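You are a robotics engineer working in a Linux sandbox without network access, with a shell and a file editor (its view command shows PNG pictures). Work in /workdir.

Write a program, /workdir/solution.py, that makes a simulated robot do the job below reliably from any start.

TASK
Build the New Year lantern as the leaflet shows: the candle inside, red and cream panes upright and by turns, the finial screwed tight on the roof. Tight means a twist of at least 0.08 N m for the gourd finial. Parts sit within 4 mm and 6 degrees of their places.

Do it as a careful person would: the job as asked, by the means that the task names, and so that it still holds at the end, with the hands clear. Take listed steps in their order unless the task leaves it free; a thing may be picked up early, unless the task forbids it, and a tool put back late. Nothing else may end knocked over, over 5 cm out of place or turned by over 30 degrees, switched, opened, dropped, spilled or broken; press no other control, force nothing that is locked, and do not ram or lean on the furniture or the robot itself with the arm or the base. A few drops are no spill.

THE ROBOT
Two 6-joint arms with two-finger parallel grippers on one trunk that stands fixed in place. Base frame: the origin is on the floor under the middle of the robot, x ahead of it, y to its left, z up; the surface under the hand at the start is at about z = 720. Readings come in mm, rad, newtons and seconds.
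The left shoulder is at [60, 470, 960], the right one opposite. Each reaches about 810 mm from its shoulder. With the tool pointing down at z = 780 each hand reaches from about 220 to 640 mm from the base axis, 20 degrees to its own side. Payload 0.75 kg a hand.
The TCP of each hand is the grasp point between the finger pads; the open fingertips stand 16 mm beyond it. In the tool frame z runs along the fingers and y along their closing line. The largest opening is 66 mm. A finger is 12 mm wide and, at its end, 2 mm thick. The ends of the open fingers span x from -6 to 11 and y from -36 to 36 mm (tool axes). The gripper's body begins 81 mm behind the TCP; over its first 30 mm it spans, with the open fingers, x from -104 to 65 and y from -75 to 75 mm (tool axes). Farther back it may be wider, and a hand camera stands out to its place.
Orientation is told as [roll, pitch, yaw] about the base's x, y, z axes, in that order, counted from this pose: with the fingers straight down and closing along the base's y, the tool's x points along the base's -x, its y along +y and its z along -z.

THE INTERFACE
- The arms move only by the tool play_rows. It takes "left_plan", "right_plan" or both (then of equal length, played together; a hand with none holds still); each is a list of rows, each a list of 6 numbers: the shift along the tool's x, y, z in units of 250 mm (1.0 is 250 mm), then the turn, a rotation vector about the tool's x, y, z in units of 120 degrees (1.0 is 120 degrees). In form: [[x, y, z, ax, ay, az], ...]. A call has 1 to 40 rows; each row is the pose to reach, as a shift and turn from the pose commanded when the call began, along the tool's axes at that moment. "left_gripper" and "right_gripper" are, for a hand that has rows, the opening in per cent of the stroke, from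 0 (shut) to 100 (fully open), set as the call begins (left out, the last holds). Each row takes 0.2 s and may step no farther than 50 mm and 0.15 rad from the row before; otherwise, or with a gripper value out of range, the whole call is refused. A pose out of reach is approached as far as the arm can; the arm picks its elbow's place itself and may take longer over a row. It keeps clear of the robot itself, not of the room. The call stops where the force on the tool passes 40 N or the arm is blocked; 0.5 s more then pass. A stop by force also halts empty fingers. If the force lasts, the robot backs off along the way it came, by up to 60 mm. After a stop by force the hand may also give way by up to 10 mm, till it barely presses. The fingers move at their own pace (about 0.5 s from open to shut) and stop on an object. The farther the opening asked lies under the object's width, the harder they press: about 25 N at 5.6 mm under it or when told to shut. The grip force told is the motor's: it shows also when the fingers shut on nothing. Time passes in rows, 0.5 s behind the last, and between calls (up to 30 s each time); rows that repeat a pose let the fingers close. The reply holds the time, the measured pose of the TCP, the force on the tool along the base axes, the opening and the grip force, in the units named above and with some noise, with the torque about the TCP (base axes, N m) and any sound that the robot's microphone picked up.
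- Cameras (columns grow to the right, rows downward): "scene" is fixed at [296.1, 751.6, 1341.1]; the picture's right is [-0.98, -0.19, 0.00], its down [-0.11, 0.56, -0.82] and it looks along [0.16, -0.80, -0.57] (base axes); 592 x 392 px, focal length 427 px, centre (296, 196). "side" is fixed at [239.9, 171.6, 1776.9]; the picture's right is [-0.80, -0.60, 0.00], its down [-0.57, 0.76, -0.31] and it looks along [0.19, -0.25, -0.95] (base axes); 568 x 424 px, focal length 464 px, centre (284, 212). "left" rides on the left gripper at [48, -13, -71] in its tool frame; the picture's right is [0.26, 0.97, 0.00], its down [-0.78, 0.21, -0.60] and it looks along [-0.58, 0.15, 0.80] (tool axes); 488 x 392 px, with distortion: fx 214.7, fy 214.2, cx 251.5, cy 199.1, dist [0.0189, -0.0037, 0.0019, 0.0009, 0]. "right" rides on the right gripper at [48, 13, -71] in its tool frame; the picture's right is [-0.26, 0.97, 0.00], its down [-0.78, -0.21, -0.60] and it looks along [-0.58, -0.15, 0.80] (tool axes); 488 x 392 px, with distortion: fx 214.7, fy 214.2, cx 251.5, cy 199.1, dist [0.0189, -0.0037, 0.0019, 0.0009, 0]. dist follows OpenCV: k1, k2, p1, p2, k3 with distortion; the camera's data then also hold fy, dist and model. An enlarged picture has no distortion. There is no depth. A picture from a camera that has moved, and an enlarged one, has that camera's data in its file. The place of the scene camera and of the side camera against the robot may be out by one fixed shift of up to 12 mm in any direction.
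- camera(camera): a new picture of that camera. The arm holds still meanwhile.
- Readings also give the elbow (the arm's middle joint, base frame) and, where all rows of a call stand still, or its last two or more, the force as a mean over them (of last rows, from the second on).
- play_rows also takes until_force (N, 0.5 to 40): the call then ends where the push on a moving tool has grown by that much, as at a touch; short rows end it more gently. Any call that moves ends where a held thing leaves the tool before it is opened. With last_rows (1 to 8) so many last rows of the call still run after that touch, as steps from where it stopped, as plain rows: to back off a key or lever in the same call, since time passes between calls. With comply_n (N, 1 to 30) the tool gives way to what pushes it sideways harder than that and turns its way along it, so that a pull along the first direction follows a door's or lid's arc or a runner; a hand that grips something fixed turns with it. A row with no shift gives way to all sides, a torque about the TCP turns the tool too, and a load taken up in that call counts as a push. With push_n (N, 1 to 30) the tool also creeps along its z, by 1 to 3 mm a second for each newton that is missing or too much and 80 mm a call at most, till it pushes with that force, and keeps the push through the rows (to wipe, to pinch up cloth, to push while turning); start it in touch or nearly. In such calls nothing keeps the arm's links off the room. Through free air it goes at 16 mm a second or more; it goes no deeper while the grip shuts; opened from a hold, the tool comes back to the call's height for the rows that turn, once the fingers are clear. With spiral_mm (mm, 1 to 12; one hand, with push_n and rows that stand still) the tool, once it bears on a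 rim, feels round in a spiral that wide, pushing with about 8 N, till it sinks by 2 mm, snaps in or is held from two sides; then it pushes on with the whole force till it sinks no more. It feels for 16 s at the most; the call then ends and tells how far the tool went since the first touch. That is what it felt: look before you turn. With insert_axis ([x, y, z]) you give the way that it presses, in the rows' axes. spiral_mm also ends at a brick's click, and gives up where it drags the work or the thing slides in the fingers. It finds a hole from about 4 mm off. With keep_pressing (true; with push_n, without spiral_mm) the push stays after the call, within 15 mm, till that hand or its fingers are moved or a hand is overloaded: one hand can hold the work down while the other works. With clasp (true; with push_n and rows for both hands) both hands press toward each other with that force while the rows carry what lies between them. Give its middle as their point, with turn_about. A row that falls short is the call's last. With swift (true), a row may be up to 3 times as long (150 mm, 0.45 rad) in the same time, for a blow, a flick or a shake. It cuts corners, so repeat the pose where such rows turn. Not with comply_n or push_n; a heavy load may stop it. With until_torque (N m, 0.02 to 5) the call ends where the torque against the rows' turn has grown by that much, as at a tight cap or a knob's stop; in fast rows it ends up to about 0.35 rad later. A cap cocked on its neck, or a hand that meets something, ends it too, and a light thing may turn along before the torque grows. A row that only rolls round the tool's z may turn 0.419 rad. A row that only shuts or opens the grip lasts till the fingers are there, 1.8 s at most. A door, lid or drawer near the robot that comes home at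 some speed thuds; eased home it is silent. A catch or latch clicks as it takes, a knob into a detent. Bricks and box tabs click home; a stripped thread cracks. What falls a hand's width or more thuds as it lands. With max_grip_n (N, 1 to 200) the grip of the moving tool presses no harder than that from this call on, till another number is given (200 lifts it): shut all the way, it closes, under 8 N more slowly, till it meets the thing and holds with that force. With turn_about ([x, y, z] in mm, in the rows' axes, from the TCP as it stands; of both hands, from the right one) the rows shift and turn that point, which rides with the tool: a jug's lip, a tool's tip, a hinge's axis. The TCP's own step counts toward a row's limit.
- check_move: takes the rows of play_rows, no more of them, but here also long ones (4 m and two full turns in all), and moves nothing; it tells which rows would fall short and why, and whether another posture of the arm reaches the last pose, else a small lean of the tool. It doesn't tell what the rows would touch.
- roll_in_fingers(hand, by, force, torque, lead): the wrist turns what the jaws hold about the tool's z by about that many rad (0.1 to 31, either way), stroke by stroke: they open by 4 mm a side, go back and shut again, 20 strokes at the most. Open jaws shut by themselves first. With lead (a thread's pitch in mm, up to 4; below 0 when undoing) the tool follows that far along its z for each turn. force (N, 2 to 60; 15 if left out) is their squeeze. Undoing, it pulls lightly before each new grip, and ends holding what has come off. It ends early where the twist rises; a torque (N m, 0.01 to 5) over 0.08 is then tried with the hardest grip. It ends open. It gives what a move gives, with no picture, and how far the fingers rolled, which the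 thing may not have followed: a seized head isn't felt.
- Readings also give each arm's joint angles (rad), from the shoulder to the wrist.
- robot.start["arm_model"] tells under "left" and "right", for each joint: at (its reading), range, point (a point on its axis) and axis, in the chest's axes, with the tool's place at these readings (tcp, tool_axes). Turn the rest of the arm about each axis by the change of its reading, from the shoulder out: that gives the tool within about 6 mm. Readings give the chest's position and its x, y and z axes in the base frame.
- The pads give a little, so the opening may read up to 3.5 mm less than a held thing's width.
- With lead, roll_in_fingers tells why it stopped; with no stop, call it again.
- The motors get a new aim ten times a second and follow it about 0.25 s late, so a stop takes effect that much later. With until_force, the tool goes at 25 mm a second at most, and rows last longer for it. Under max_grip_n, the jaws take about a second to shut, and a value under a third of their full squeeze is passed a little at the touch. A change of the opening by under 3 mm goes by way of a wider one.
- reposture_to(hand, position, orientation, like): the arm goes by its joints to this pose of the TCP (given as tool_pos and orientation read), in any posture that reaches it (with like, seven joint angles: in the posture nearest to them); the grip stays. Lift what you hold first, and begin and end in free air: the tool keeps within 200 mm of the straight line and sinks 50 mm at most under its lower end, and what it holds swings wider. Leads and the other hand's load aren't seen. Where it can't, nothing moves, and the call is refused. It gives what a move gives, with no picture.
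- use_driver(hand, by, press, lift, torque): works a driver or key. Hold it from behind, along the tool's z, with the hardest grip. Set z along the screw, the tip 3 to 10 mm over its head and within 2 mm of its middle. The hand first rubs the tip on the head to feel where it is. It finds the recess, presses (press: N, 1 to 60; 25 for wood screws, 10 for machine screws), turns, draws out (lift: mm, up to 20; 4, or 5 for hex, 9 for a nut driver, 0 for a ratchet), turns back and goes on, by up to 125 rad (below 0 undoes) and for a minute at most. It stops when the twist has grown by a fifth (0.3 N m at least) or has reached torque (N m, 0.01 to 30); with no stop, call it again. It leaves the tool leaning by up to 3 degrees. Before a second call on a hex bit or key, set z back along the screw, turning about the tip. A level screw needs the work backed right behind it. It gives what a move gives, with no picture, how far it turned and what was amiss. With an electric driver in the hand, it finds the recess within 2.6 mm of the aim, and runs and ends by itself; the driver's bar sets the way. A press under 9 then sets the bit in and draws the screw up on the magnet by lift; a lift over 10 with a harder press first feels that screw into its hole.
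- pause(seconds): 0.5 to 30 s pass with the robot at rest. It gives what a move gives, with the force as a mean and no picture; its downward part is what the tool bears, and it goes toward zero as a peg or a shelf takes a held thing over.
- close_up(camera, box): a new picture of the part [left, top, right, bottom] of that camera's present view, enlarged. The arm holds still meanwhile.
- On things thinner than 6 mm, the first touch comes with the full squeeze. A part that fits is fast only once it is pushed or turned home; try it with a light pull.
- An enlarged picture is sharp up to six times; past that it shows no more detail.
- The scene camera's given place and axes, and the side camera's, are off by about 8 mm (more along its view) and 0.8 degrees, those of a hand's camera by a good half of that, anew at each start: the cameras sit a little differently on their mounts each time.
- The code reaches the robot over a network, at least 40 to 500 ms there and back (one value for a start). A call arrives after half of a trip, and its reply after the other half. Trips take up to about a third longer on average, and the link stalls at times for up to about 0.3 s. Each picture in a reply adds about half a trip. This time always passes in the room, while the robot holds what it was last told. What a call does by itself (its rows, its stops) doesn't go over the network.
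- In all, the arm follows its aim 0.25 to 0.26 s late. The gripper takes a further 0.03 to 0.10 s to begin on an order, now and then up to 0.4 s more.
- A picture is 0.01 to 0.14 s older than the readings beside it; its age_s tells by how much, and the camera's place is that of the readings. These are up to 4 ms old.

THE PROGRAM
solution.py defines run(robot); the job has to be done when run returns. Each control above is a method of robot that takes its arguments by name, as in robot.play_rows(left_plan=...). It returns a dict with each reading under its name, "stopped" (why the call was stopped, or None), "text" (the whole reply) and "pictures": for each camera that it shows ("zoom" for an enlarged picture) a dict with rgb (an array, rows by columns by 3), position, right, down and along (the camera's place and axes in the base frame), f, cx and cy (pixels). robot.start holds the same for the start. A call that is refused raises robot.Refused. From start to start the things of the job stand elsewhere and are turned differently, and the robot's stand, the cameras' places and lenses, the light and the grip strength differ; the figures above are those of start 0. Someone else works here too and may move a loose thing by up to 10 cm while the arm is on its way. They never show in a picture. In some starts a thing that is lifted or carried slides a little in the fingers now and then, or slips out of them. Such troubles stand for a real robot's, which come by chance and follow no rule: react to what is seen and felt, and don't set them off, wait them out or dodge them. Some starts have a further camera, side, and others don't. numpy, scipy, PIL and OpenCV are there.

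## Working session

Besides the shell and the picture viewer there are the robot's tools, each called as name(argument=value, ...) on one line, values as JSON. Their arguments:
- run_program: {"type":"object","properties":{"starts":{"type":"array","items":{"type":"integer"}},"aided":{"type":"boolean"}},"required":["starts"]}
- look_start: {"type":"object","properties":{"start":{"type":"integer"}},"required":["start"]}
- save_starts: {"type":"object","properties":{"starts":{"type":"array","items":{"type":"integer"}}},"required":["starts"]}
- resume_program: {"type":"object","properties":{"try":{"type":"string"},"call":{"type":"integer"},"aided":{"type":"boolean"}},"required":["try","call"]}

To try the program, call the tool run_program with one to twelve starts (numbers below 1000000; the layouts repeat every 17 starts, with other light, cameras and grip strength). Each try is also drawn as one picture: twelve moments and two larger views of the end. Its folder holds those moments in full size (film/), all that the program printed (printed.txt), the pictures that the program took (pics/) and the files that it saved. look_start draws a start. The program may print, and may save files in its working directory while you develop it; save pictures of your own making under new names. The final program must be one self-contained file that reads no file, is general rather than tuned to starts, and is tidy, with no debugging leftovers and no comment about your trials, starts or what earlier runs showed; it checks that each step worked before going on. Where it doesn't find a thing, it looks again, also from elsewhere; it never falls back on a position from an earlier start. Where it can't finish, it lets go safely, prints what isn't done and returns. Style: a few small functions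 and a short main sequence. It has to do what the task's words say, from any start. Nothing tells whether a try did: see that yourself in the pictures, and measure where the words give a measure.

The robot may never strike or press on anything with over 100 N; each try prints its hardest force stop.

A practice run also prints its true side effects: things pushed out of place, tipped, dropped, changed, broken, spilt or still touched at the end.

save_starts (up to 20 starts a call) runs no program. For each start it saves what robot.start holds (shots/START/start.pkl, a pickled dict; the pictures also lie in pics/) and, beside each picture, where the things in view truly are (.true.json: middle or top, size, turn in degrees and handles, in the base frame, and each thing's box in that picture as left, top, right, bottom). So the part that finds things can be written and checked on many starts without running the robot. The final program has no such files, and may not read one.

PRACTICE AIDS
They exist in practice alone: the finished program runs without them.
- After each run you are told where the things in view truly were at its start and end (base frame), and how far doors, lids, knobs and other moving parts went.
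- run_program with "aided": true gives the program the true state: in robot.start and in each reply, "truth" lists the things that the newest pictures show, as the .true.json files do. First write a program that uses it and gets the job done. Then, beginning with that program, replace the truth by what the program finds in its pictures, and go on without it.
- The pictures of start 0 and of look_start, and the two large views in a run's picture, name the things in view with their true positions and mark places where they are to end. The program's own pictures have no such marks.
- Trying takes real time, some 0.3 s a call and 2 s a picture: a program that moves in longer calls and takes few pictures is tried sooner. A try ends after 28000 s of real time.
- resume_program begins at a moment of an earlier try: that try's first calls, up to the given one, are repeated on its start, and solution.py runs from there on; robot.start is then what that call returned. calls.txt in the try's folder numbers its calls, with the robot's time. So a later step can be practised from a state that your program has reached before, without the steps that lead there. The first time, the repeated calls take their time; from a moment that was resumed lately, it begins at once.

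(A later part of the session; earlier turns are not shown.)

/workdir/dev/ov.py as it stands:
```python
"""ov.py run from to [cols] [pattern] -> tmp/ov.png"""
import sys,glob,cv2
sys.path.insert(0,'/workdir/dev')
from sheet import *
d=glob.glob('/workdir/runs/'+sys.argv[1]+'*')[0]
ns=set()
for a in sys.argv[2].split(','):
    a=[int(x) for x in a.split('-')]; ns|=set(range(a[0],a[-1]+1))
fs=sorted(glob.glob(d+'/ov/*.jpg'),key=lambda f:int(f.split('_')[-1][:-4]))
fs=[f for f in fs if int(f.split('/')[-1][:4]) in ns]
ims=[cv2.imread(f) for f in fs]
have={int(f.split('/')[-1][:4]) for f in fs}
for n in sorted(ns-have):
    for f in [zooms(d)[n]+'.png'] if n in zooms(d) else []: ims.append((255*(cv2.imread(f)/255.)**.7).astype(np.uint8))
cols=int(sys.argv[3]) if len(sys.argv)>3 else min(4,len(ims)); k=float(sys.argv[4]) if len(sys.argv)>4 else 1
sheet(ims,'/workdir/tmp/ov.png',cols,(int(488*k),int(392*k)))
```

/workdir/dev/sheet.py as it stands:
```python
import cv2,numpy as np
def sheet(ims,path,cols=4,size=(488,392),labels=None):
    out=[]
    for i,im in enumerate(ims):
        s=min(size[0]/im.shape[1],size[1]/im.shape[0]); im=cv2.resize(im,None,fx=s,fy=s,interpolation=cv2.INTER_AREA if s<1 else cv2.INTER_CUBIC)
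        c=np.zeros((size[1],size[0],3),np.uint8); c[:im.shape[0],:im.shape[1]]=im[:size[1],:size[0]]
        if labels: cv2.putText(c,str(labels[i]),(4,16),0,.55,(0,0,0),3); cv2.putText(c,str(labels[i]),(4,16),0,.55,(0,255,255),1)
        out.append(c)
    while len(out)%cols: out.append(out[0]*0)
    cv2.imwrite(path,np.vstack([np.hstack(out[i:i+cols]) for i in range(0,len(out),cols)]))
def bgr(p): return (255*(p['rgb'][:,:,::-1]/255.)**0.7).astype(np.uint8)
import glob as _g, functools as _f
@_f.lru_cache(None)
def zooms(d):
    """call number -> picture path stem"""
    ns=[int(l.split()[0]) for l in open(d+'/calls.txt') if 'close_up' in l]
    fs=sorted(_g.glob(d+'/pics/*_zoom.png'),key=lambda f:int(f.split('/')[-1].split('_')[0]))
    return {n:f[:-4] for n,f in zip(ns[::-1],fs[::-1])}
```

```bash
cd /workdir; sed -n '73,135p' runs/032_start57/log.txt | cut -c1-190
```

```text
[44 68 113]   plan r tilt 25 z 30 q [ 0.64  1.15  0.92 -0.08  0.64  0.18] goal [290. -72. 720.] [ 0.83  0.84  1.56  0.65  0.49 -1.28]
[45 77 121]   travel r [ 570. -106.  793.] err [0.9 0.5 1.4] [0.2 0.1 0.2] q [ 0.65  1.1   0.91 -0.09  0.69  0.15] cpu 0.1
[46 77 123]     measure r base0 score 0.15 amount 822 f 307 moved [ 1.8 -1.2 -0.8] [-0.1  0.1  1.5] sd [1.4 1.4 1.1] [0.2 0.2 1. ]
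[47 77 125]     measure r base0 score 0.18 amount 836 f 297 moved [15.9 -5.   0.7] [-0.1 -0.   2.3] sd [5.2 5.2 1.1] [0.2 0.2 5.1]
[47 77 125] FIND AGAIN base0 [537.16 -55.08 719.37]
[48 81 129]   travel r [ 439. -137.  975.] err [-1.   1.1 -0.7] [-0.1 -0.1  0.3] q [ 0.74  0.45  1.39 -0.01  0.86 -0.02] cpu 0.0
[48 81 129] STATE saved 48
[49 81 132]  guesses right base 33 [0.57 0.54 0.43 0.43 0.37 0.35 0.31 0.29]
[50 81 134]   confirm base [585.  -37.5 720. ] True 0.80 [584.81 -36.1  719.86] 
[50 81 134] FOUND AGAIN [584.81 -36.1  719.86]
[51 88 139]   travel r [ 300. -380. 1030.] err [0.3 1.  0.3] [ 0.   0.1 -0.3] q [ 0.38 -0.42  2.08 -0.01  1.04 -0.03] cpu 0.1
[51 88 139] TAKE base0 at [584.81 -36.1  719.86] cost 0.92
[51 88 139]   plan r tilt 35 z 30 q [ 0.63  1.25  0.78 -0.18  0.51  0.28] goal [290. -72. 720.] [ 0.8   1.07  1.16  0.73  1.04 -1.98]
[52 96 146]   travel r [614. -89. 793.] err [1.7 0.8 1.2] [-0.1  0.3  0. ] q [ 0.64  1.19  0.79 -0.17  0.56  0.23] cpu 0.1
[53 96 148]     measure r base0 score 0.78 amount 887 f 293 moved [ 0.8 -2.2  1. ] [-0.1 -0.2  0. ] sd [1.6 1.6 1.3] [0.2 0.3 1. ]
[54 98 150]      move r 6 by [ -4.  58.  -6. -23. -60.  20.] miss [-0.6  2.8 -5.8  4.5  5.2 -9. ]
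[55 98 151]     measure r base0 score 0.66 amount 535 f 294 moved [0.1 0.2 0.3] [-0.  -0.  -0.1] sd [0.4 0.3 0.4] [0.2 0.2 0.2]
[55 98 151]    steer r base0 True before [-0.1 -0.1  0.4] [-0.   0.1 -0.2] after [ 0.1 -0.2  0.6] [-0.1  0.2 -0.3]
[55 98 151]   steered True
[56 100 153]   grip r 0 width 13.5 force 33.2 moved [-0.2  0.2  0.1] [-0.1 -0.2  0.1]
[57 102 155]      move r 2 by [ 0. -6.  2.  1.  4. -2.] miss [ 1.2  5.2  0.7 -9.6 -4.8 11.5]
[58 102 157]     measure r base0 score 0.68 amount 440 f 288 moved [-0.2  0.2  0.8] [ 0.2 -0.1 -0.1] sd [2.1 0.5 1.7] [0.5 2.3 0.6]
[58 102 157]   lifted base0 True pad in thing [  5.3  -60.67  29.44] lean 0.1
[61 114 177]     measure r base0 score 0.69 amount 443 f 294 moved [-0.3  0.   0. ] [ 0.1 -0.3  0.2] sd [0.4 0.2 0.3] [0.2 0.2 0.2]
[62 116 180]      move r 2 by [-2.  5.  1.  6. -3. -8.] miss [ 1.5 -4.4 -0.1 -4.9  0.3  7.1]
[63 117 181]   grip r 28 width 28.3 force 0.1 moved [ 0.  -0.1 -0.1] [-0. -0. -0.]
[64 120 184]      move r 7 by [  0. -70.   7. -23.  47.  47.] miss [-0.2  2.1 -1.9 -1.6 -1.7 -2.4]
[65 125 189]   travel r [ 256. -136.  907.] err [-0.6 -0.   0.2] [ 0.1 -0.   0. ] q [ 1.05  0.24  1.89 -0.01  0.68 -0.03] cpu 0.1
[66 125 191]     measure r base0 score 0.84 amount 1938 f 515 moved [ 0.1 -0.4 -0.4] [-0.1 -0.1  0.2] sd [3.6 3.6 1.5] [0.3 0.3 2.3]
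[66 125 191] STATE saved 66
[66 125 191] STEP put_candle
[67 130 194]   travel r [ 195. -231.  969.] err [0.2 0.5 0.3] [ 0.   0.1 -0.2] q [ 1.09 -0.41  2.35 -0.04  0.56  0.02] cpu 0.0
[67 130 194] FIT candle1
[67 130 195] TAKE candle1 at [525.52 162.88 723.54] cost 1.19
[67 130 195]   plan l tilt 30 z 40 q [-0.4   1.21  0.77 -0.54  1.28  1.88] goal [291.28 -74.82 739.96] [-1.09  0.97  1.21 -0.45  0.54  0.8 ]
[68 138 202]   travel l [527. 165. 832.] err [ 0.7 -0.2  0.1] [0.3 0.1 0. ] q [-0.4   1.12  0.75 -0.49  1.42  1.81] cpu 0.1
[69 138 203]     measure l candle1 score 0.62 amount 263 f 604 moved [-1.3  1.3  2.4] [-0.2  0.3  0. ] sd [2.2 2.1 1.7] [0.5 0.5 0.3]
[70 141 206]      move l 10 by [   2.   84.   32.  -20. -100.   63.] miss [ 2.2 -1.1  6.4 -0.5 -5.6  0.9]
[71 141 207]     measure l candle1 score 0.70 amount 288 f 406 moved [0.  0.1 1. ] [-0.2  0.  -0. ] sd [0.5 0.7 0.7] [0.3 0.3 0.3]
[71 141 207]    steer l candle1 True before [ 1.6 -0.5  0.4] [-0.1  0.  -0.2] after [ 1.9 -0.5  1.3] [-0.1  0.2 -0.3]
[72 143 209]      move l 2 by [-1. -0. -6. -1.  7.  1.] miss [-2.2 -0.2  4.4  2.3 -3.7 -0.8]
[73 143 210]     measure l candle1 score 0.69 amount 288 f 404 moved [-0.1  0.  -0.1] [-0.1 -0.   0. ] sd [0.3 0.5 0.4] [0.3 0.2 0.3]
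[73 143 210]    steer l candle1 True before [-0.  -0.7  1.6] [ 0.1  0.2 -0. ] after [-0.1 -0.7  1.5] [ 0.1  0.2 -0. ]
[73 143 210]   steered True
[74 144 212]   grip l 0 width 36.3 force 33.0 moved [-0.1  0.1 -0.1] [-0.  -0.1  0.1]
[75 147 215]      move l 8 by [ -0. -77.  -8.  11.  72. -45.] miss [-0.1  0.1  0.4  4.  -2.9  1.4]
[76 147 217]     measure l candle1 score 0.70 amount 267 f 386 moved [0.7 0.6 1.2] [ 0.6 -0.4 -0.1] sd [1.2 2.  1.6] [2.  1.2 0.7]
[76 147 217]   lifted candle1 True pad in thing [-0.26 -0.22 38.9 ] lean 0.9
[77 154 229]   travel l [291. -73. 811.] err [ 0.7 -1.4  0.6] [0.1 0.1 0.3] q [-1.09  0.92  1.22 -0.41  0.6   0.78] cpu 0.8
[78 154 230]     measure l base0 score 0.82 amount 468 f 373 moved [ 0.3  0.4 -0.2] [0.1 0.  0.1] sd [1.3 1.4 1.2] [0.3 0.3 0.3]
[78 154 230]     measure l candle1 score 0.76 amount 267 f 373 moved [0.  0.1 0.1] [-0.1  0.  -0.1] sd [1.5 2.5 2. ] [2.6 1.6 1. ]
[79 154 231]     measure r base0 score 0.80 amount 1691 f 695 moved [-1.1  1.4 -1.8] [ 0.3  0.1 -0.1] sd [0.8 1.3 1.2] [0.2 0.2 0.2]
[79 154 231]     measure r candle1 score 0.85 amount 241 f 695 moved [ 0.2  0.4 -0. ] [-0.3 -0.1 -0.1] sd [1.3 0.8 1.2] [0.4 0.3 0.9]
[80 156 233]      move l 3 by [  1.  24.  -6. -12. -16.   5.] miss [ 0.2  0.9  2.6 -7.9 -2.   7.2]
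[81 156 235]     measure l base0 score 0.82 amount 338 f 401 moved [ 0.  -0.2 -0.1] [0. 0. 0.] sd [0.3 0.3 0.4] [0.2 0.2 0.2]
[81 156 235]     measure l candle1 score 0.76 amount 267 f 401 moved [-0.1 -0.2 -0.1] [-0.  0. -0.] sd [0.3 0.5 0.3] [0.3 0.3 0.9]
[82 156 236]     measure r base0 score 0.80 amount 1653 f 744 moved [-0.   0.  -0.2] [ 0. -0. -0.] sd [0.2 0.8 0.7] [0.1 0.1 0.1]
[82 156 236]     measure r candle1 score 0.86 amount 238 f 744 moved [ 0.2  0.2 -0.2] [-0.1 -0.  -0.1] sd [1.3 0.6 1.1] [0.3 0.3 0.9]
[82 156 236]    steer l base0 True before [-0.6  0.5 -1. ] [ 0.   0.2 -0. ] after [-0.7  0.5 -0.9] [-0.   0.1 -0.2]
[82 156 236]   steered True
[83 159 239]      move l 6 by [ -0.  23.  -2.  -9. -20.  11.] miss [-0.2 -4.3 -1.   4.1  0.1 -4.9]
[83 159 239]   pressed True [ 0.2 -1.2  1.7] [-0.2 -0.   0.1] force [-0.9, 1.6, 0.8]
[84 160 241]      move l 2 by [ 0.  4.  1. -4. -0.  5.] miss [-0.2 -4.3 -1.   4.1  0.1 -4.9]
```

```bash
cd /workdir; grep -n "FIT\|STEP\|FAILED\|pressed\|travel\|STOPP\|text" runs/032_start57/log.txt | sed -n '14,90p' | cut -c1-170
```

```text
46:[40 63 105]   travel l [461. 340. 959.] err [ 0.3 -0.9 -0.7] [-0.  -0.1  0.3] q [-0.32  0.2   1.78  0.04  0.76 -0.02] cpu 0.0
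52:[44 68 113]   travel l [ 300.  380. 1030.] err [-0.4 -0.1 -0.2] [-0.1  0.1  0.2] q [-0.36 -0.43  2.09  0.04  1.08 -0.01] cpu 0.0
71:[44 68 113] STEP draw_base_near
74:[45 77 121]   travel r [ 570. -106.  793.] err [0.9 0.5 1.4] [0.2 0.1 0.2] q [ 0.65  1.1   0.91 -0.09  0.69  0.15] cpu 0.1
78:[48 81 129]   travel r [ 439. -137.  975.] err [-1.   1.1 -0.7] [-0.1 -0.1  0.3] q [ 0.74  0.45  1.39 -0.01  0.86 -0.02] cpu 0.0
83:[51 88 139]   travel r [ 300. -380. 1030.] err [0.3 1.  0.3] [ 0.   0.1 -0.3] q [ 0.38 -0.42  2.08 -0.01  1.04 -0.03] cpu 0.1
86:[52 96 146]   travel r [614. -89. 793.] err [1.7 0.8 1.2] [-0.1  0.3  0. ] q [ 0.64  1.19  0.79 -0.17  0.56  0.23] cpu 0.1
100:[65 125 189]   travel r [ 256. -136.  907.] err [-0.6 -0.   0.2] [ 0.1 -0.   0. ] q [ 1.05  0.24  1.89 -0.01  0.68 -0.03] cpu 0.1
103:[66 125 191] STEP put_candle
104:[67 130 194]   travel r [ 195. -231.  969.] err [0.2 0.5 0.3] [ 0.   0.1 -0.2] q [ 1.09 -0.41  2.35 -0.04  0.56  0.02] cpu 0.0
105:[67 130 194] FIT candle1
108:[68 138 202]   travel l [527. 165. 832.] err [ 0.7 -0.2  0.1] [0.3 0.1 0. ] q [-0.4   1.12  0.75 -0.49  1.42  1.81] cpu 0.1
121:[77 154 229]   travel l [291. -73. 811.] err [ 0.7 -1.4  0.6] [0.1 0.1 0.3] q [-1.09  0.92  1.22 -0.41  0.6   0.78] cpu 0.8
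134:[83 159 239]   pressed True [ 0.2 -1.2  1.7] [-0.2 -0.   0.1] force [-0.9, 1.6, 0.8]
146:[89 167 251] FITTED True candle1 at [291.78 -76.4  777.07] in host [-0.63 -0.06 21.19] off 0.6 lean 0.3
149:[89 167 251] STEP fetch_finial
150:[90 171 255]   travel r [ 300. -380. 1030.] err [ 0.6 -0.4  0. ] [ 0.2 -0.   0.1] q [ 0.38 -0.42  2.09 -0.02  1.04 -0.02] cpu 0.1
151:[91 176 259]   travel l [535. 271. 959.] err [-0.8 -0.4 -1. ] [-0.1 -0.5  0.2] q [-0.4   0.48  1.39  0.04  0.86 -0.02] cpu 0.1
156:[94 181 266]   travel l [ 300.  380. 1030.] err [-1.4  0.5 -1.7] [-0.  -0.1 -0.1] q [-0.36 -0.43  2.09  0.03  1.09 -0.01] cpu 0.1
159:[95 191 278]   travel l [667.  64. 793.] err [-0.1  1.2  1.6] [-0.1 -0.1  0.1] q [-0.61  1.33  0.64  0.29  0.31 -0.31] cpu 0.1
168:[102 205 298]   travel l [457. -91. 799.] err [ 1.8  0.3 -0.8] [ 0.   0.3 -0.1] q [-0.85  1.18  0.93 -1.08  0.44  1.35] cpu 0.1
172:[107 217 315]   travel l [393.   1. 892.] err [-0.2  0.2  0.8] [ 0.  -0.2 -0.1] q [-0.95  0.72  1.28  0.03  0.65 -0.01] cpu 0.1
174:[109 224 323]   travel l [ 300.  380. 1030.] err [-1.2  1.  -1.6] [-0.  -0.2 -0.1] q [-0.36 -0.43  2.09  0.03  1.08 -0.01] cpu 0.1
176:[109 224 323] STEP put_posts
177:[109 224 323] FIT post7
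180:[110 230 329]   travel l [450. 161. 907.] err [ 0.1  1.2 -0.9] [-0.1  0.2 -0.2] q [-0.87  0.77  1.14  0.57  1.36 -1.83] cpu 0.1
190:[117 245 359]   travel l [ 341. -123.  896.] err [0.9 0.5 0. ] [-0.  -0.  -0.2] q [-1.14  1.03  0.71  0.1   0.94 -0.16] cpu 0.6
204:[124 251 373]   pressed True [0.1 0.2 0.6] [ 0.1 -0.1  0.1] force [-1.3, 1.9, -1.6]
214:[128 255 380] FITTED True post7 at [ 341.09 -124.64  812.82] in host [-70.73   0.33  21.36] off 0.8 lean 0.3
216:[128 255 380] FIT post6
219:[129 261 386]   travel l [451. 200. 907.] err [ 0.7 -0.4 -0.4] [ 0.1 -0.1 -0. ] q [-0.82  0.68  1.3   0.6   1.27 -1.83] cpu 0.1
229:[136 278 413]   travel l [ 273. -142.  896.] err [-0.2 -0.8 -0.9] [ 0.2  0.1 -0. ] q [-1.22  0.99  0.77 -0.02  0.91  0.08] cpu 1.0
243:[143 285 427]   pressed False [0.8 0.9 3.6] [ 0.3 -0.1 -0.2] force [-5.8, 15.5, -1.1]
263:[153 293 447]   pressed True [1.1 0.6 3.3] [ 0.2 -0.3  0.3] force [-2.7, 8.6, -0.3]
275:[159 301 460] FITTED True post6 at [ 273.1  -142.58  813.95] in host [-34.96  60.29  22.48] off 0.3 lean 0.5
277:[159 301 460] FIT post5
280:[160 308 466]   travel l [451. 240. 907.] err [0.1 1.1 0.5] [-0.2  0.1 -0. ] q [-0.72  0.58  1.43  0.52  1.18 -1.73] cpu 0.1
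290:[167 321 485]   travel l [358. -55. 896.] err [-0.   0.6  0.5] [-0.1 -0.1 -0.1] q [-1.06  0.86  1.    0.04  0.88 -0.05] cpu 0.1
304:[174 327 498]   pressed True [0.6 1.8 0.6] [ 0.2 -0.1  0.1] force [-1.2, 2.3, -0.8]
315:[179 333 509] FITTED True post5 at [357.6  -56.44 812.87] in host [-35.   -60.53  21.3 ] off 0.1 lean 0.2
317:[179 333 509] FIT post4
320:[180 339 515]   travel l [452. 280. 907.] err [0.1 0.3 0.4] [-0.1  0.1 -0. ] q [-0.64  0.51  1.54  0.53  1.12 -1.68] cpu 0.1
330:[187 356 540]   travel l [223. -93. 896.] err [-0.2 -1.2  0.7] [-0.1 -0.1  0.2] q [-1.25  0.81  1.08 -0.14  0.88  0.39] cpu 0.8
344:[194 362 555]   pressed False [1.2 1.5 4.9] [ 0.4 -0.3  0.2] force [-0.7, 0.7, 2.1]
364:[204 371 576]   pressed False [1.2 1.4 5.7] [ 0.5 -0.3 -0. ] force [-5.1, 14.4, -2.3]
384:[214 380 595]   pressed False [3.  3.4 5.5] [ 0.7 -0.6  0.4] force [3.6, -11.2, 4.9]
399:[222 389 617]   pressed False [3.  2.2 5.8] [ 0.6 -0.6  0.1] force [1.4, -7.7, 4.4]
405:[225 391 625] FAILED Traceback (most recent call last):
435:    log('FIT', nm(s, thing)); r = old(s, arm, thing, host, seat, *a, **k)
445:[226 400 644]   travel l [454. 281. 894.] err [ 0.2 -0.1  0.6] [ 0.2  0.  -0. ] q [-0.68  0.54  1.58  0.66  1.08 -1.8 ] cpu 0.8
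469:[231 410 662] STEP put_posts
470:[231 410 662] FIT post4
474:[232 411 664]   travel l [453. 278. 907.] err [ 0.7 -0.7 -0.2] [0.2 0.  0.1] q [-0.65  0.52  1.53  0.53  1.12 -1.68] cpu 0.0
487:[241 430 694]   travel l [223. -93. 896.] err [ 0.4 -0.2  1.2] [ 0.1  0.1 -0.2] q [-1.24  0.82  1.07 -0.15  0.9   0.4 ] cpu 0.7
500:[247 430 704] FAILED Traceback (most recent call last):
530:    log('FIT', nm(s, thing)); r = old(s, arm, thing, host, seat, *a, **k)
542:[248 441 718]   travel l [454. 280. 895.] err [-0.4  0.3 -1.3] [ 0.2  0.1 -0.3] q [-0.63  0.53  1.55  0.52  1.08 -1.69] cpu 0.7
566:[253 452 734] STEP withdraw
567:[254 457 739]   travel l [ 300.  380. 1030.] err [-1.3  0.  -1.2] [ 0.1 -0.5 -0.1] q [-0.36 -0.43  2.09  0.03  1.08 -0.02] cpu 0.1
```

```bash
cd /workdir; sed -n '487,499p' runs/032_start57/log.txt | cut -c1-170; python3 dev/ov.py 032_start57 223,224,242,243,246,247 4 0.6; ls runs/032_start57 runs/032_start57/film; cat runs/032_start57/printed.txt
```

```text
[241 430 694]   travel l [223. -93. 896.] err [ 0.4 -0.2  1.2] [ 0.1  0.1 -0.2] q [-1.24  0.82  1.07 -0.15  0.9   0.4 ] cpu 0.7
[242 430 696]     measure l base0 score 0.05 amount 583 f 327 moved [0.1 0.3 0.1] [ 0. -0.  0.] sd [0.8 0.7 0.7] [0.2 0.2 0.2]
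[242 430 696]     measure l post4 score 0.88 amount 92 f 327 moved [ 0.  -0.1  0.5] [ 0.3 -0.2  0. ] sd [4.5 4.5 2.4] [2.2 2.2 1. ]
[243 430 697]     measure r base0 score 0.04 amount 466 f 1021 moved [-0.2  0.1  0.1] [ 0. -0. -0.] sd [0.6 0.8 0.8] [0.1 0.1 0.2]
[243 430 697]     measure r post4 score 0.00 amount 0 f 1021 moved [0. 0. 0.] [0. 0. 0.] sd [1.  1.1 1.8] [0.6 0.4 0.9]
[244 430 699]     measure r base0 score 0.08 amount 530 f 973 moved [  0.2 -15.9   0.1] [-0.  -0.  -0.2] sd [6.  6.  0.8] [0.1 0.1 3. ]
[244 430 699]     measure r post4 score 0.00 amount 0 f 973 moved [0. 0. 0.] [0. 0. 0.] sd [1.  1.1 1.8] [0.6 0.4 0.9]
[245 430 700]     measure l base0 score 0.06 amount 735 f 356 moved [-9.5 20.5  0. ] [ 0.   0.  -0.5] sd [6.1 6.  0.7] [0.2 0.2 3. ]
[245 430 700]     measure l post4 score 0.89 amount 92 f 356 moved [-0.  -0.1  0.4] [ 0.2 -0.1  0. ] sd [0.5 0.8 1.6] [0.6 0.4 0.9]
[246 430 702]     measure r base0 score 0.09 amount 482 f 962 moved [  4.1 -16.3   0. ] [-0.  -0.  -1.6] sd [8.5 8.5 0.8] [0.1 0.1 4.2]
[246 430 702]     measure r post4 score 0.00 amount 0 f 962 moved [0. 0. 0.] [0. 0. 0.] sd [1.  1.  1.5] [0.5 0.3 0.9]
[247 430 704]     measure l base0 score 0.08 amount 842 f 356 moved [-17.1  28.1   0.2] [0.  0.  0.6] sd [8.5 8.5 0.7] [0.2 0.2 4.2]
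[247 430 704]     measure l post4 score 0.90 amount 92 f 356 moved [ 0.  -0.   0.2] [ 0.1 -0.1  0. ] sd [0.4 0.6 1.3] [0.5 0.3 0.9]
runs/032_start57:
calls.txt
film
film.png
fits.pkl
log.txt
moves.pkl
ov
pics
printed.txt
solution.py
state_109.pkl
state_128.pkl
state_14.pkl
state_159.pkl
state_179.pkl
state_22.pkl
state_225.pkl
state_231.pkl
state_247.pkl
state_253.pkl
state_254.pkl
state_32.pkl
state_40.pkl
state_44.pkl
state_48.pkl
state_66.pkl
state_7.pkl
state_89.pkl
state_91.pkl
state_93.pkl

runs/032_start57/film:
00_0s.png
01_27s.png
02_45s.png
03_77s.png
04_102s.png
05_138s.png
06_164s.png
07_217s.png
08_261s.png
09_328s.png
10_384s.png
11_457s.png
FIND AGAIN base0 47
put_posts: the post does not go in
put_posts: the base is not where it should be
Not done: put_posts, put_panes, put_crown, put_roof, put_finial
```

View /workdir/tmp/ov.png

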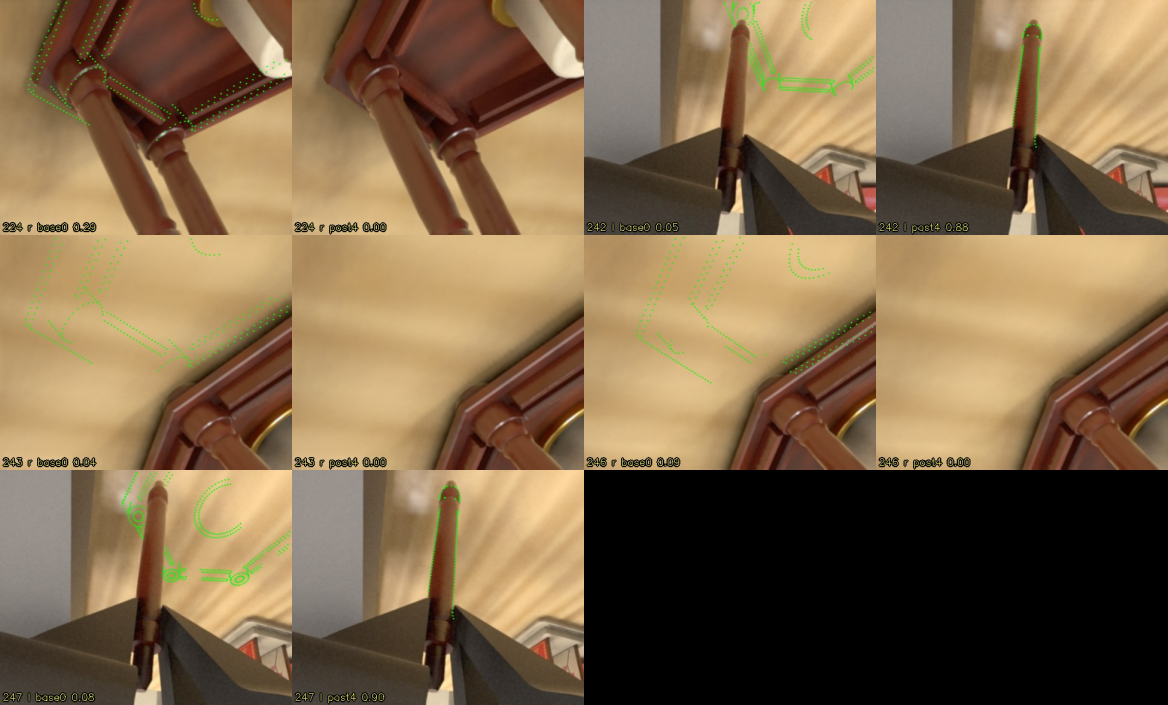

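```bash
cd /workdir; sed -n '330,404p;445,452p' runs/032_start57/log.txt | grep -v "measure r" | cut -c1-170; python3 dev/ov.py 032_start57 189,192,197,207,217,225,227 4 0.6
```

```text
[187 356 540]   travel l [223. -93. 896.] err [-0.2 -1.2  0.7] [-0.1 -0.1  0.2] q [-1.25  0.81  1.08 -0.14  0.88  0.39] cpu 0.8
[188 356 541]     measure l base0 score 0.85 amount 565 f 326 moved [ 0.5 -0.6 -0.5] [-0.1 -0.1  0.1] sd [0.8 0.7 0.7] [0.2 0.2 0.2]
[188 356 541]     measure l post4 score 0.80 amount 95 f 326 moved [-0.8 -0.7  1.2] [-0.1  0.3  0. ] sd [4.5 4.5 2.4] [2.2 2.2 1. ]
[190 358 545]      move l 3 by [  4.  15.  16. -12. -29.  11.] miss [ 0.3  2.7 -2.1 -2.2  2.5  2.7]
[191 358 546]     measure l base0 score 0.85 amount 495 f 348 moved [-0.4 -0.5 -0.3] [-0.  0. -0.] sd [0.4 0.3 0.6] [0.2 0.2 0.1]
[191 358 546]     measure l post4 score 0.79 amount 94 f 348 moved [-0.1 -0.1  0.6] [ 0.2 -0.1  0. ] sd [0.5 0.8 1.7] [0.6 0.4 0.9]
[192 358 547]    steer l base0 True before [ 0.1 -0.5 -1. ] [-0.2  0.  -0.1] after [ 0.3 -0.8 -0.3] [ 0.  -0.1 -0.1]
[192 358 547]   steered True
[193 360 551]      move l 6 by [  0.  17.   8.  -2. -23.   4.] miss [ 0.2  1.1  3.6 -2.3 -2.3  0.6]
[194 362 555]      move l 5 by [ -0.  14.   8.  -3. -24.   7.] miss [-0.6 -9.5 -1.3  1.2  2.  -5. ]
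[194 362 555]   pressed False [1.2 1.5 4.9] [ 0.4 -0.3  0.2] force [-0.7, 0.7, 2.1]
[195 364 558]      move l 5 by [  1. -29. -35.  12.  72. -14.] miss [ 0.1 -2.4  7.8  2.1 -2.6 -2. ]
[197 364 562]     measure l base0 score 0.84 amount 581 f 319 moved [-0.  -0.5 -0.2] [-0.1 -0.  -0. ] sd [0.5 0.4 0.6] [0.2 0.2 0.2]
[197 364 562]     measure l post4 score 0.82 amount 96 f 319 moved [-1.  -1.2  0.3] [-0.4  0.5  0. ] sd [4.5 4.5 2.4] [2.2 2.2 1.2]
[198 364 563]     measure l base0 score 0.85 amount 518 f 341 moved [-0.  -0.1 -0.2] [-0.  0.  0.] sd [0.4 0.2 0.6] [0.1 0.1 0.1]
[198 364 563]     measure l post4 score 0.80 amount 96 f 341 moved [0.  0.  0.3] [ 0.2 -0.1  0. ] sd [0.6 0.9 1.8] [0.6 0.4 1.2]
[199 364 564]    steer l base0 True before [-2.1 -2.5  7.1] [-0.6  0.6  0.1] after [-2.1 -2.5  7.4] [-0.4  0.5  0.1]
[200 367 566]      move l 3 by [  1.  11.  10. -12. -29.  13.] miss [-0.6 -0.7  3.9  3.6 -2.4 -2.3]
[201 367 568]     measure l base0 score 0.85 amount 502 f 343 moved [-0.1  0.1  0.1] [-0.   0.  -0.1] sd [0.4 0.2 0.6] [0.1 0.1 0.1]
[201 367 568]     measure l post4 score 0.81 amount 95 f 343 moved [-0.1 -0.1  0.2] [ 0.  0. -0.] sd [0.4 0.7 1.4] [0.5 0.3 1.2]
[202 367 569]    steer l base0 True before [-0.9 -0.4 -0.9] [0.  0.2 0. ] after [-1.  -0.6 -0.7] [0.  0.2 0.1]
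[202 367 569]   steered True
[203 369 572]      move l 5 by [  1.  16.   8.  -9. -24.  10.] miss [-0.6  0.6  0.6  5.7  3.1 -8.7]
[204 371 576]      move l 5 by [  1.  15.  11. -11. -30.  16.] miss [ -0.6 -11.9   0.2  -0.1   2.2  -0.6]
[204 371 576]   pressed False [1.2 1.4 5.7] [ 0.5 -0.3 -0. ] force [-5.1, 14.4, -2.3]
[205 373 579]      move l 5 by [  1. -27. -36.  14.  72. -20.] miss [ 0.7  0.5  0.4 -0.5 -1.4  3.4]
[207 373 581]     measure l base0 score 0.83 amount 579 f 315 moved [-0.2 -0.1 -0. ] [-0.  0. -0.] sd [0.5 0.4 0.6] [0.2 0.2 0.2]
[207 373 581]     measure l post4 score 0.82 amount 97 f 315 moved [-1.5 -1.5 -0.4] [-0.6  0.7  0. ] sd [4.4 4.4 2.3] [2.2 2.2 1.4]
[208 373 583]     measure l base0 score 0.85 amount 516 f 335 moved [-0.  -0.1 -0.1] [-0. -0. -0.] sd [0.4 0.2 0.6] [0.1 0.1 0.1]
[208 373 583]     measure l post4 score 0.81 amount 97 f 335 moved [-0.1 -0.1  0.1] [0. 0. 0.] sd [0.6 0.9 1.8] [0.6 0.5 1.4]
[209 373 584]    steer l base0 True before [-1.9 -1.1  7.2] [-0.5  0.7 -0.1] after [-1.9 -1.2  7.4] [-0.5  0.7 -0.1]
[210 375 586]      move l 3 by [  1.   4.  24. -16. -40.  14.] miss [ 0.2  2.3  2.9 -1.9 -1.7  3. ]
[211 375 587]     measure l base0 score 0.85 amount 510 f 336 moved [-0.1 -0.2 -0.2] [-0.  0. -0.] sd [0.4 0.3 0.5] [0.1 0.1 0.1]
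[211 375 587]     measure l post4 score 0.80 amount 96 f 336 moved [-0.   0.1  0.1] [ 0.1 -0.   0. ] sd [0.5 0.7 1.4] [0.5 0.3 1.4]
[212 375 589]    steer l base0 True before [-0.4 -1.  -2.3] [-0.2  0.1 -0.1] after [-0.3 -1.  -2.1] [-0.1  0.  -0. ]
[212 375 589]   steered True
[213 378 592]      move l 5 by [ -0.  13.   8.  -4. -23.   6.] miss [ 0.1  2.1 -0.4 -0.1  4.7  0. ]
[214 380 595]      move l 5 by [ -0.  13.  12.  -6. -31.   8.] miss [-0.8 -9.2 -1.1 -3.2 -6.6 -5.3]
[214 380 595]   pressed False [3.  3.4 5.5] [ 0.7 -0.6  0.4] force [3.6, -11.2, 4.9]
[215 382 598]      move l 5 by [  1. -31. -34.  19.  80. -17.] miss [ 3.2 14.4  3.6  2.8 -0.1 -0.3]
[217 382 602]     measure l base0 score 0.53 amount 589 f 311 moved [-0.9 -0.4 -0.5] [ 0.   0.  -0.2] sd [0.7 0.6 0.6] [0.1 0.1 0.3]
[217 382 602]     measure l post4 score 0.76 amount 103 f 311 moved [-3.1 -3.3  0. ] [-1.7  1.6  0. ] sd [4.5 4.4 2.4] [2.2 2.2 1.5]
[218 384 606]      move l 4 by [  3. -23.  53. -44. -82.  47.] miss [-2.7  3.8 -4.5  4.7  4.8 -5.1]
[219 384 607]     measure l base0 score 0.73 amount 517 f 323 moved [ 1.   0.6 -0.7] [ 0.  -0.1 -0.2] sd [0.4 0.3 0.6] [0.1 0.1 0.2]
[219 384 607]     measure l post4 score 0.74 amount 103 f 323 moved [-0.2 -0.3  0.3] [ 0.  -0.1  0. ] sd [0.6 0.9 1.7] [0.6 0.4 1.5]
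[220 384 609]    steer l base0 True before [ 0.6 -0.9 -1.1] [-0.2  0.2 -0.1] after [ 0.   0.  -0.6] [-0.1  0.2  0.1]
[220 384 609]   steered True
[221 387 613]      move l 5 by [  1.  12.  18. -13. -31.  16.] miss [-0.9  2.3  1.3 -0.  -4.  -4. ]
[222 389 617]      move l 5 by [  1.  14.  10.  -8. -22.  14.] miss [ -1.2 -10.4  -1.4  -4.5  -1.5  -1. ]
[222 389 617]   pressed False [3.  2.2 5.8] [ 0.6 -0.6  0.1] force [1.4, -7.7, 4.4]
[223 391 621]      move l 5 by [  1. -32. -32.  26.  74. -27.] miss [ 3.  13.   7.4  0.8 -2.2 -2.1]
[225 391 625]     measure l base0 score 0.55 amount 549 f 307 moved [-0.4 -0.1 -0.3] [ 0.  -0.  -0.5] sd [0.7 0.6 0.6] [0.1 0.1 0.3]
[225 391 625]     measure l post4 score 0.77 amount 108 f 307 moved [-2.8 -2.8 -0.6] [-1.4  1.4 -0. ] sd [4.5 4.5 2.4] [2.2 2.2 1.7]
[226 400 644]   travel l [454. 281. 894.] err [ 0.2 -0.1  0.6] [ 0.2  0.  -0. ] q [-0.68  0.54  1.58  0.66  1.08 -1.8 ] cpu 0.8
[227 400 645]     measure l post4 score 0.85 amount 107 f 308 moved [ 1.2  0.3 -0.9] [ 0.1 -0.7  0.1] sd [4.5 4.5 2.5] [2.2 2.2 1.8]
[228 402 648]      move l 4 by [  4.  36.   9.   3. -33. -17.] miss [-0.4 -1.6  6.4  2.1 -5.8 -5. ]
[229 405 654]      move l 11 by [  0.  53.  15.  27. -53. -47.] miss [-0.7 -9.  -0.1  3.2 -0.4  2. ]
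[230 407 658]   grip l 25 width 25.1 force 0.0 moved [-0.2 -0.1  0. ] [ 0.1 -0.1 -0.1]
[231 410 662]      move l 10 by [  -0. -101.  -58.  -58.  128.  110.] miss [-0.2  3.2 -3.5 -1.7 -1.6  4.7]
[231 410 662] STATE saved 231
[231 410 662]    thing base0 [290.3 -75.6 745.3] foot 719.5 yaw 134.9 lean 0.2
```

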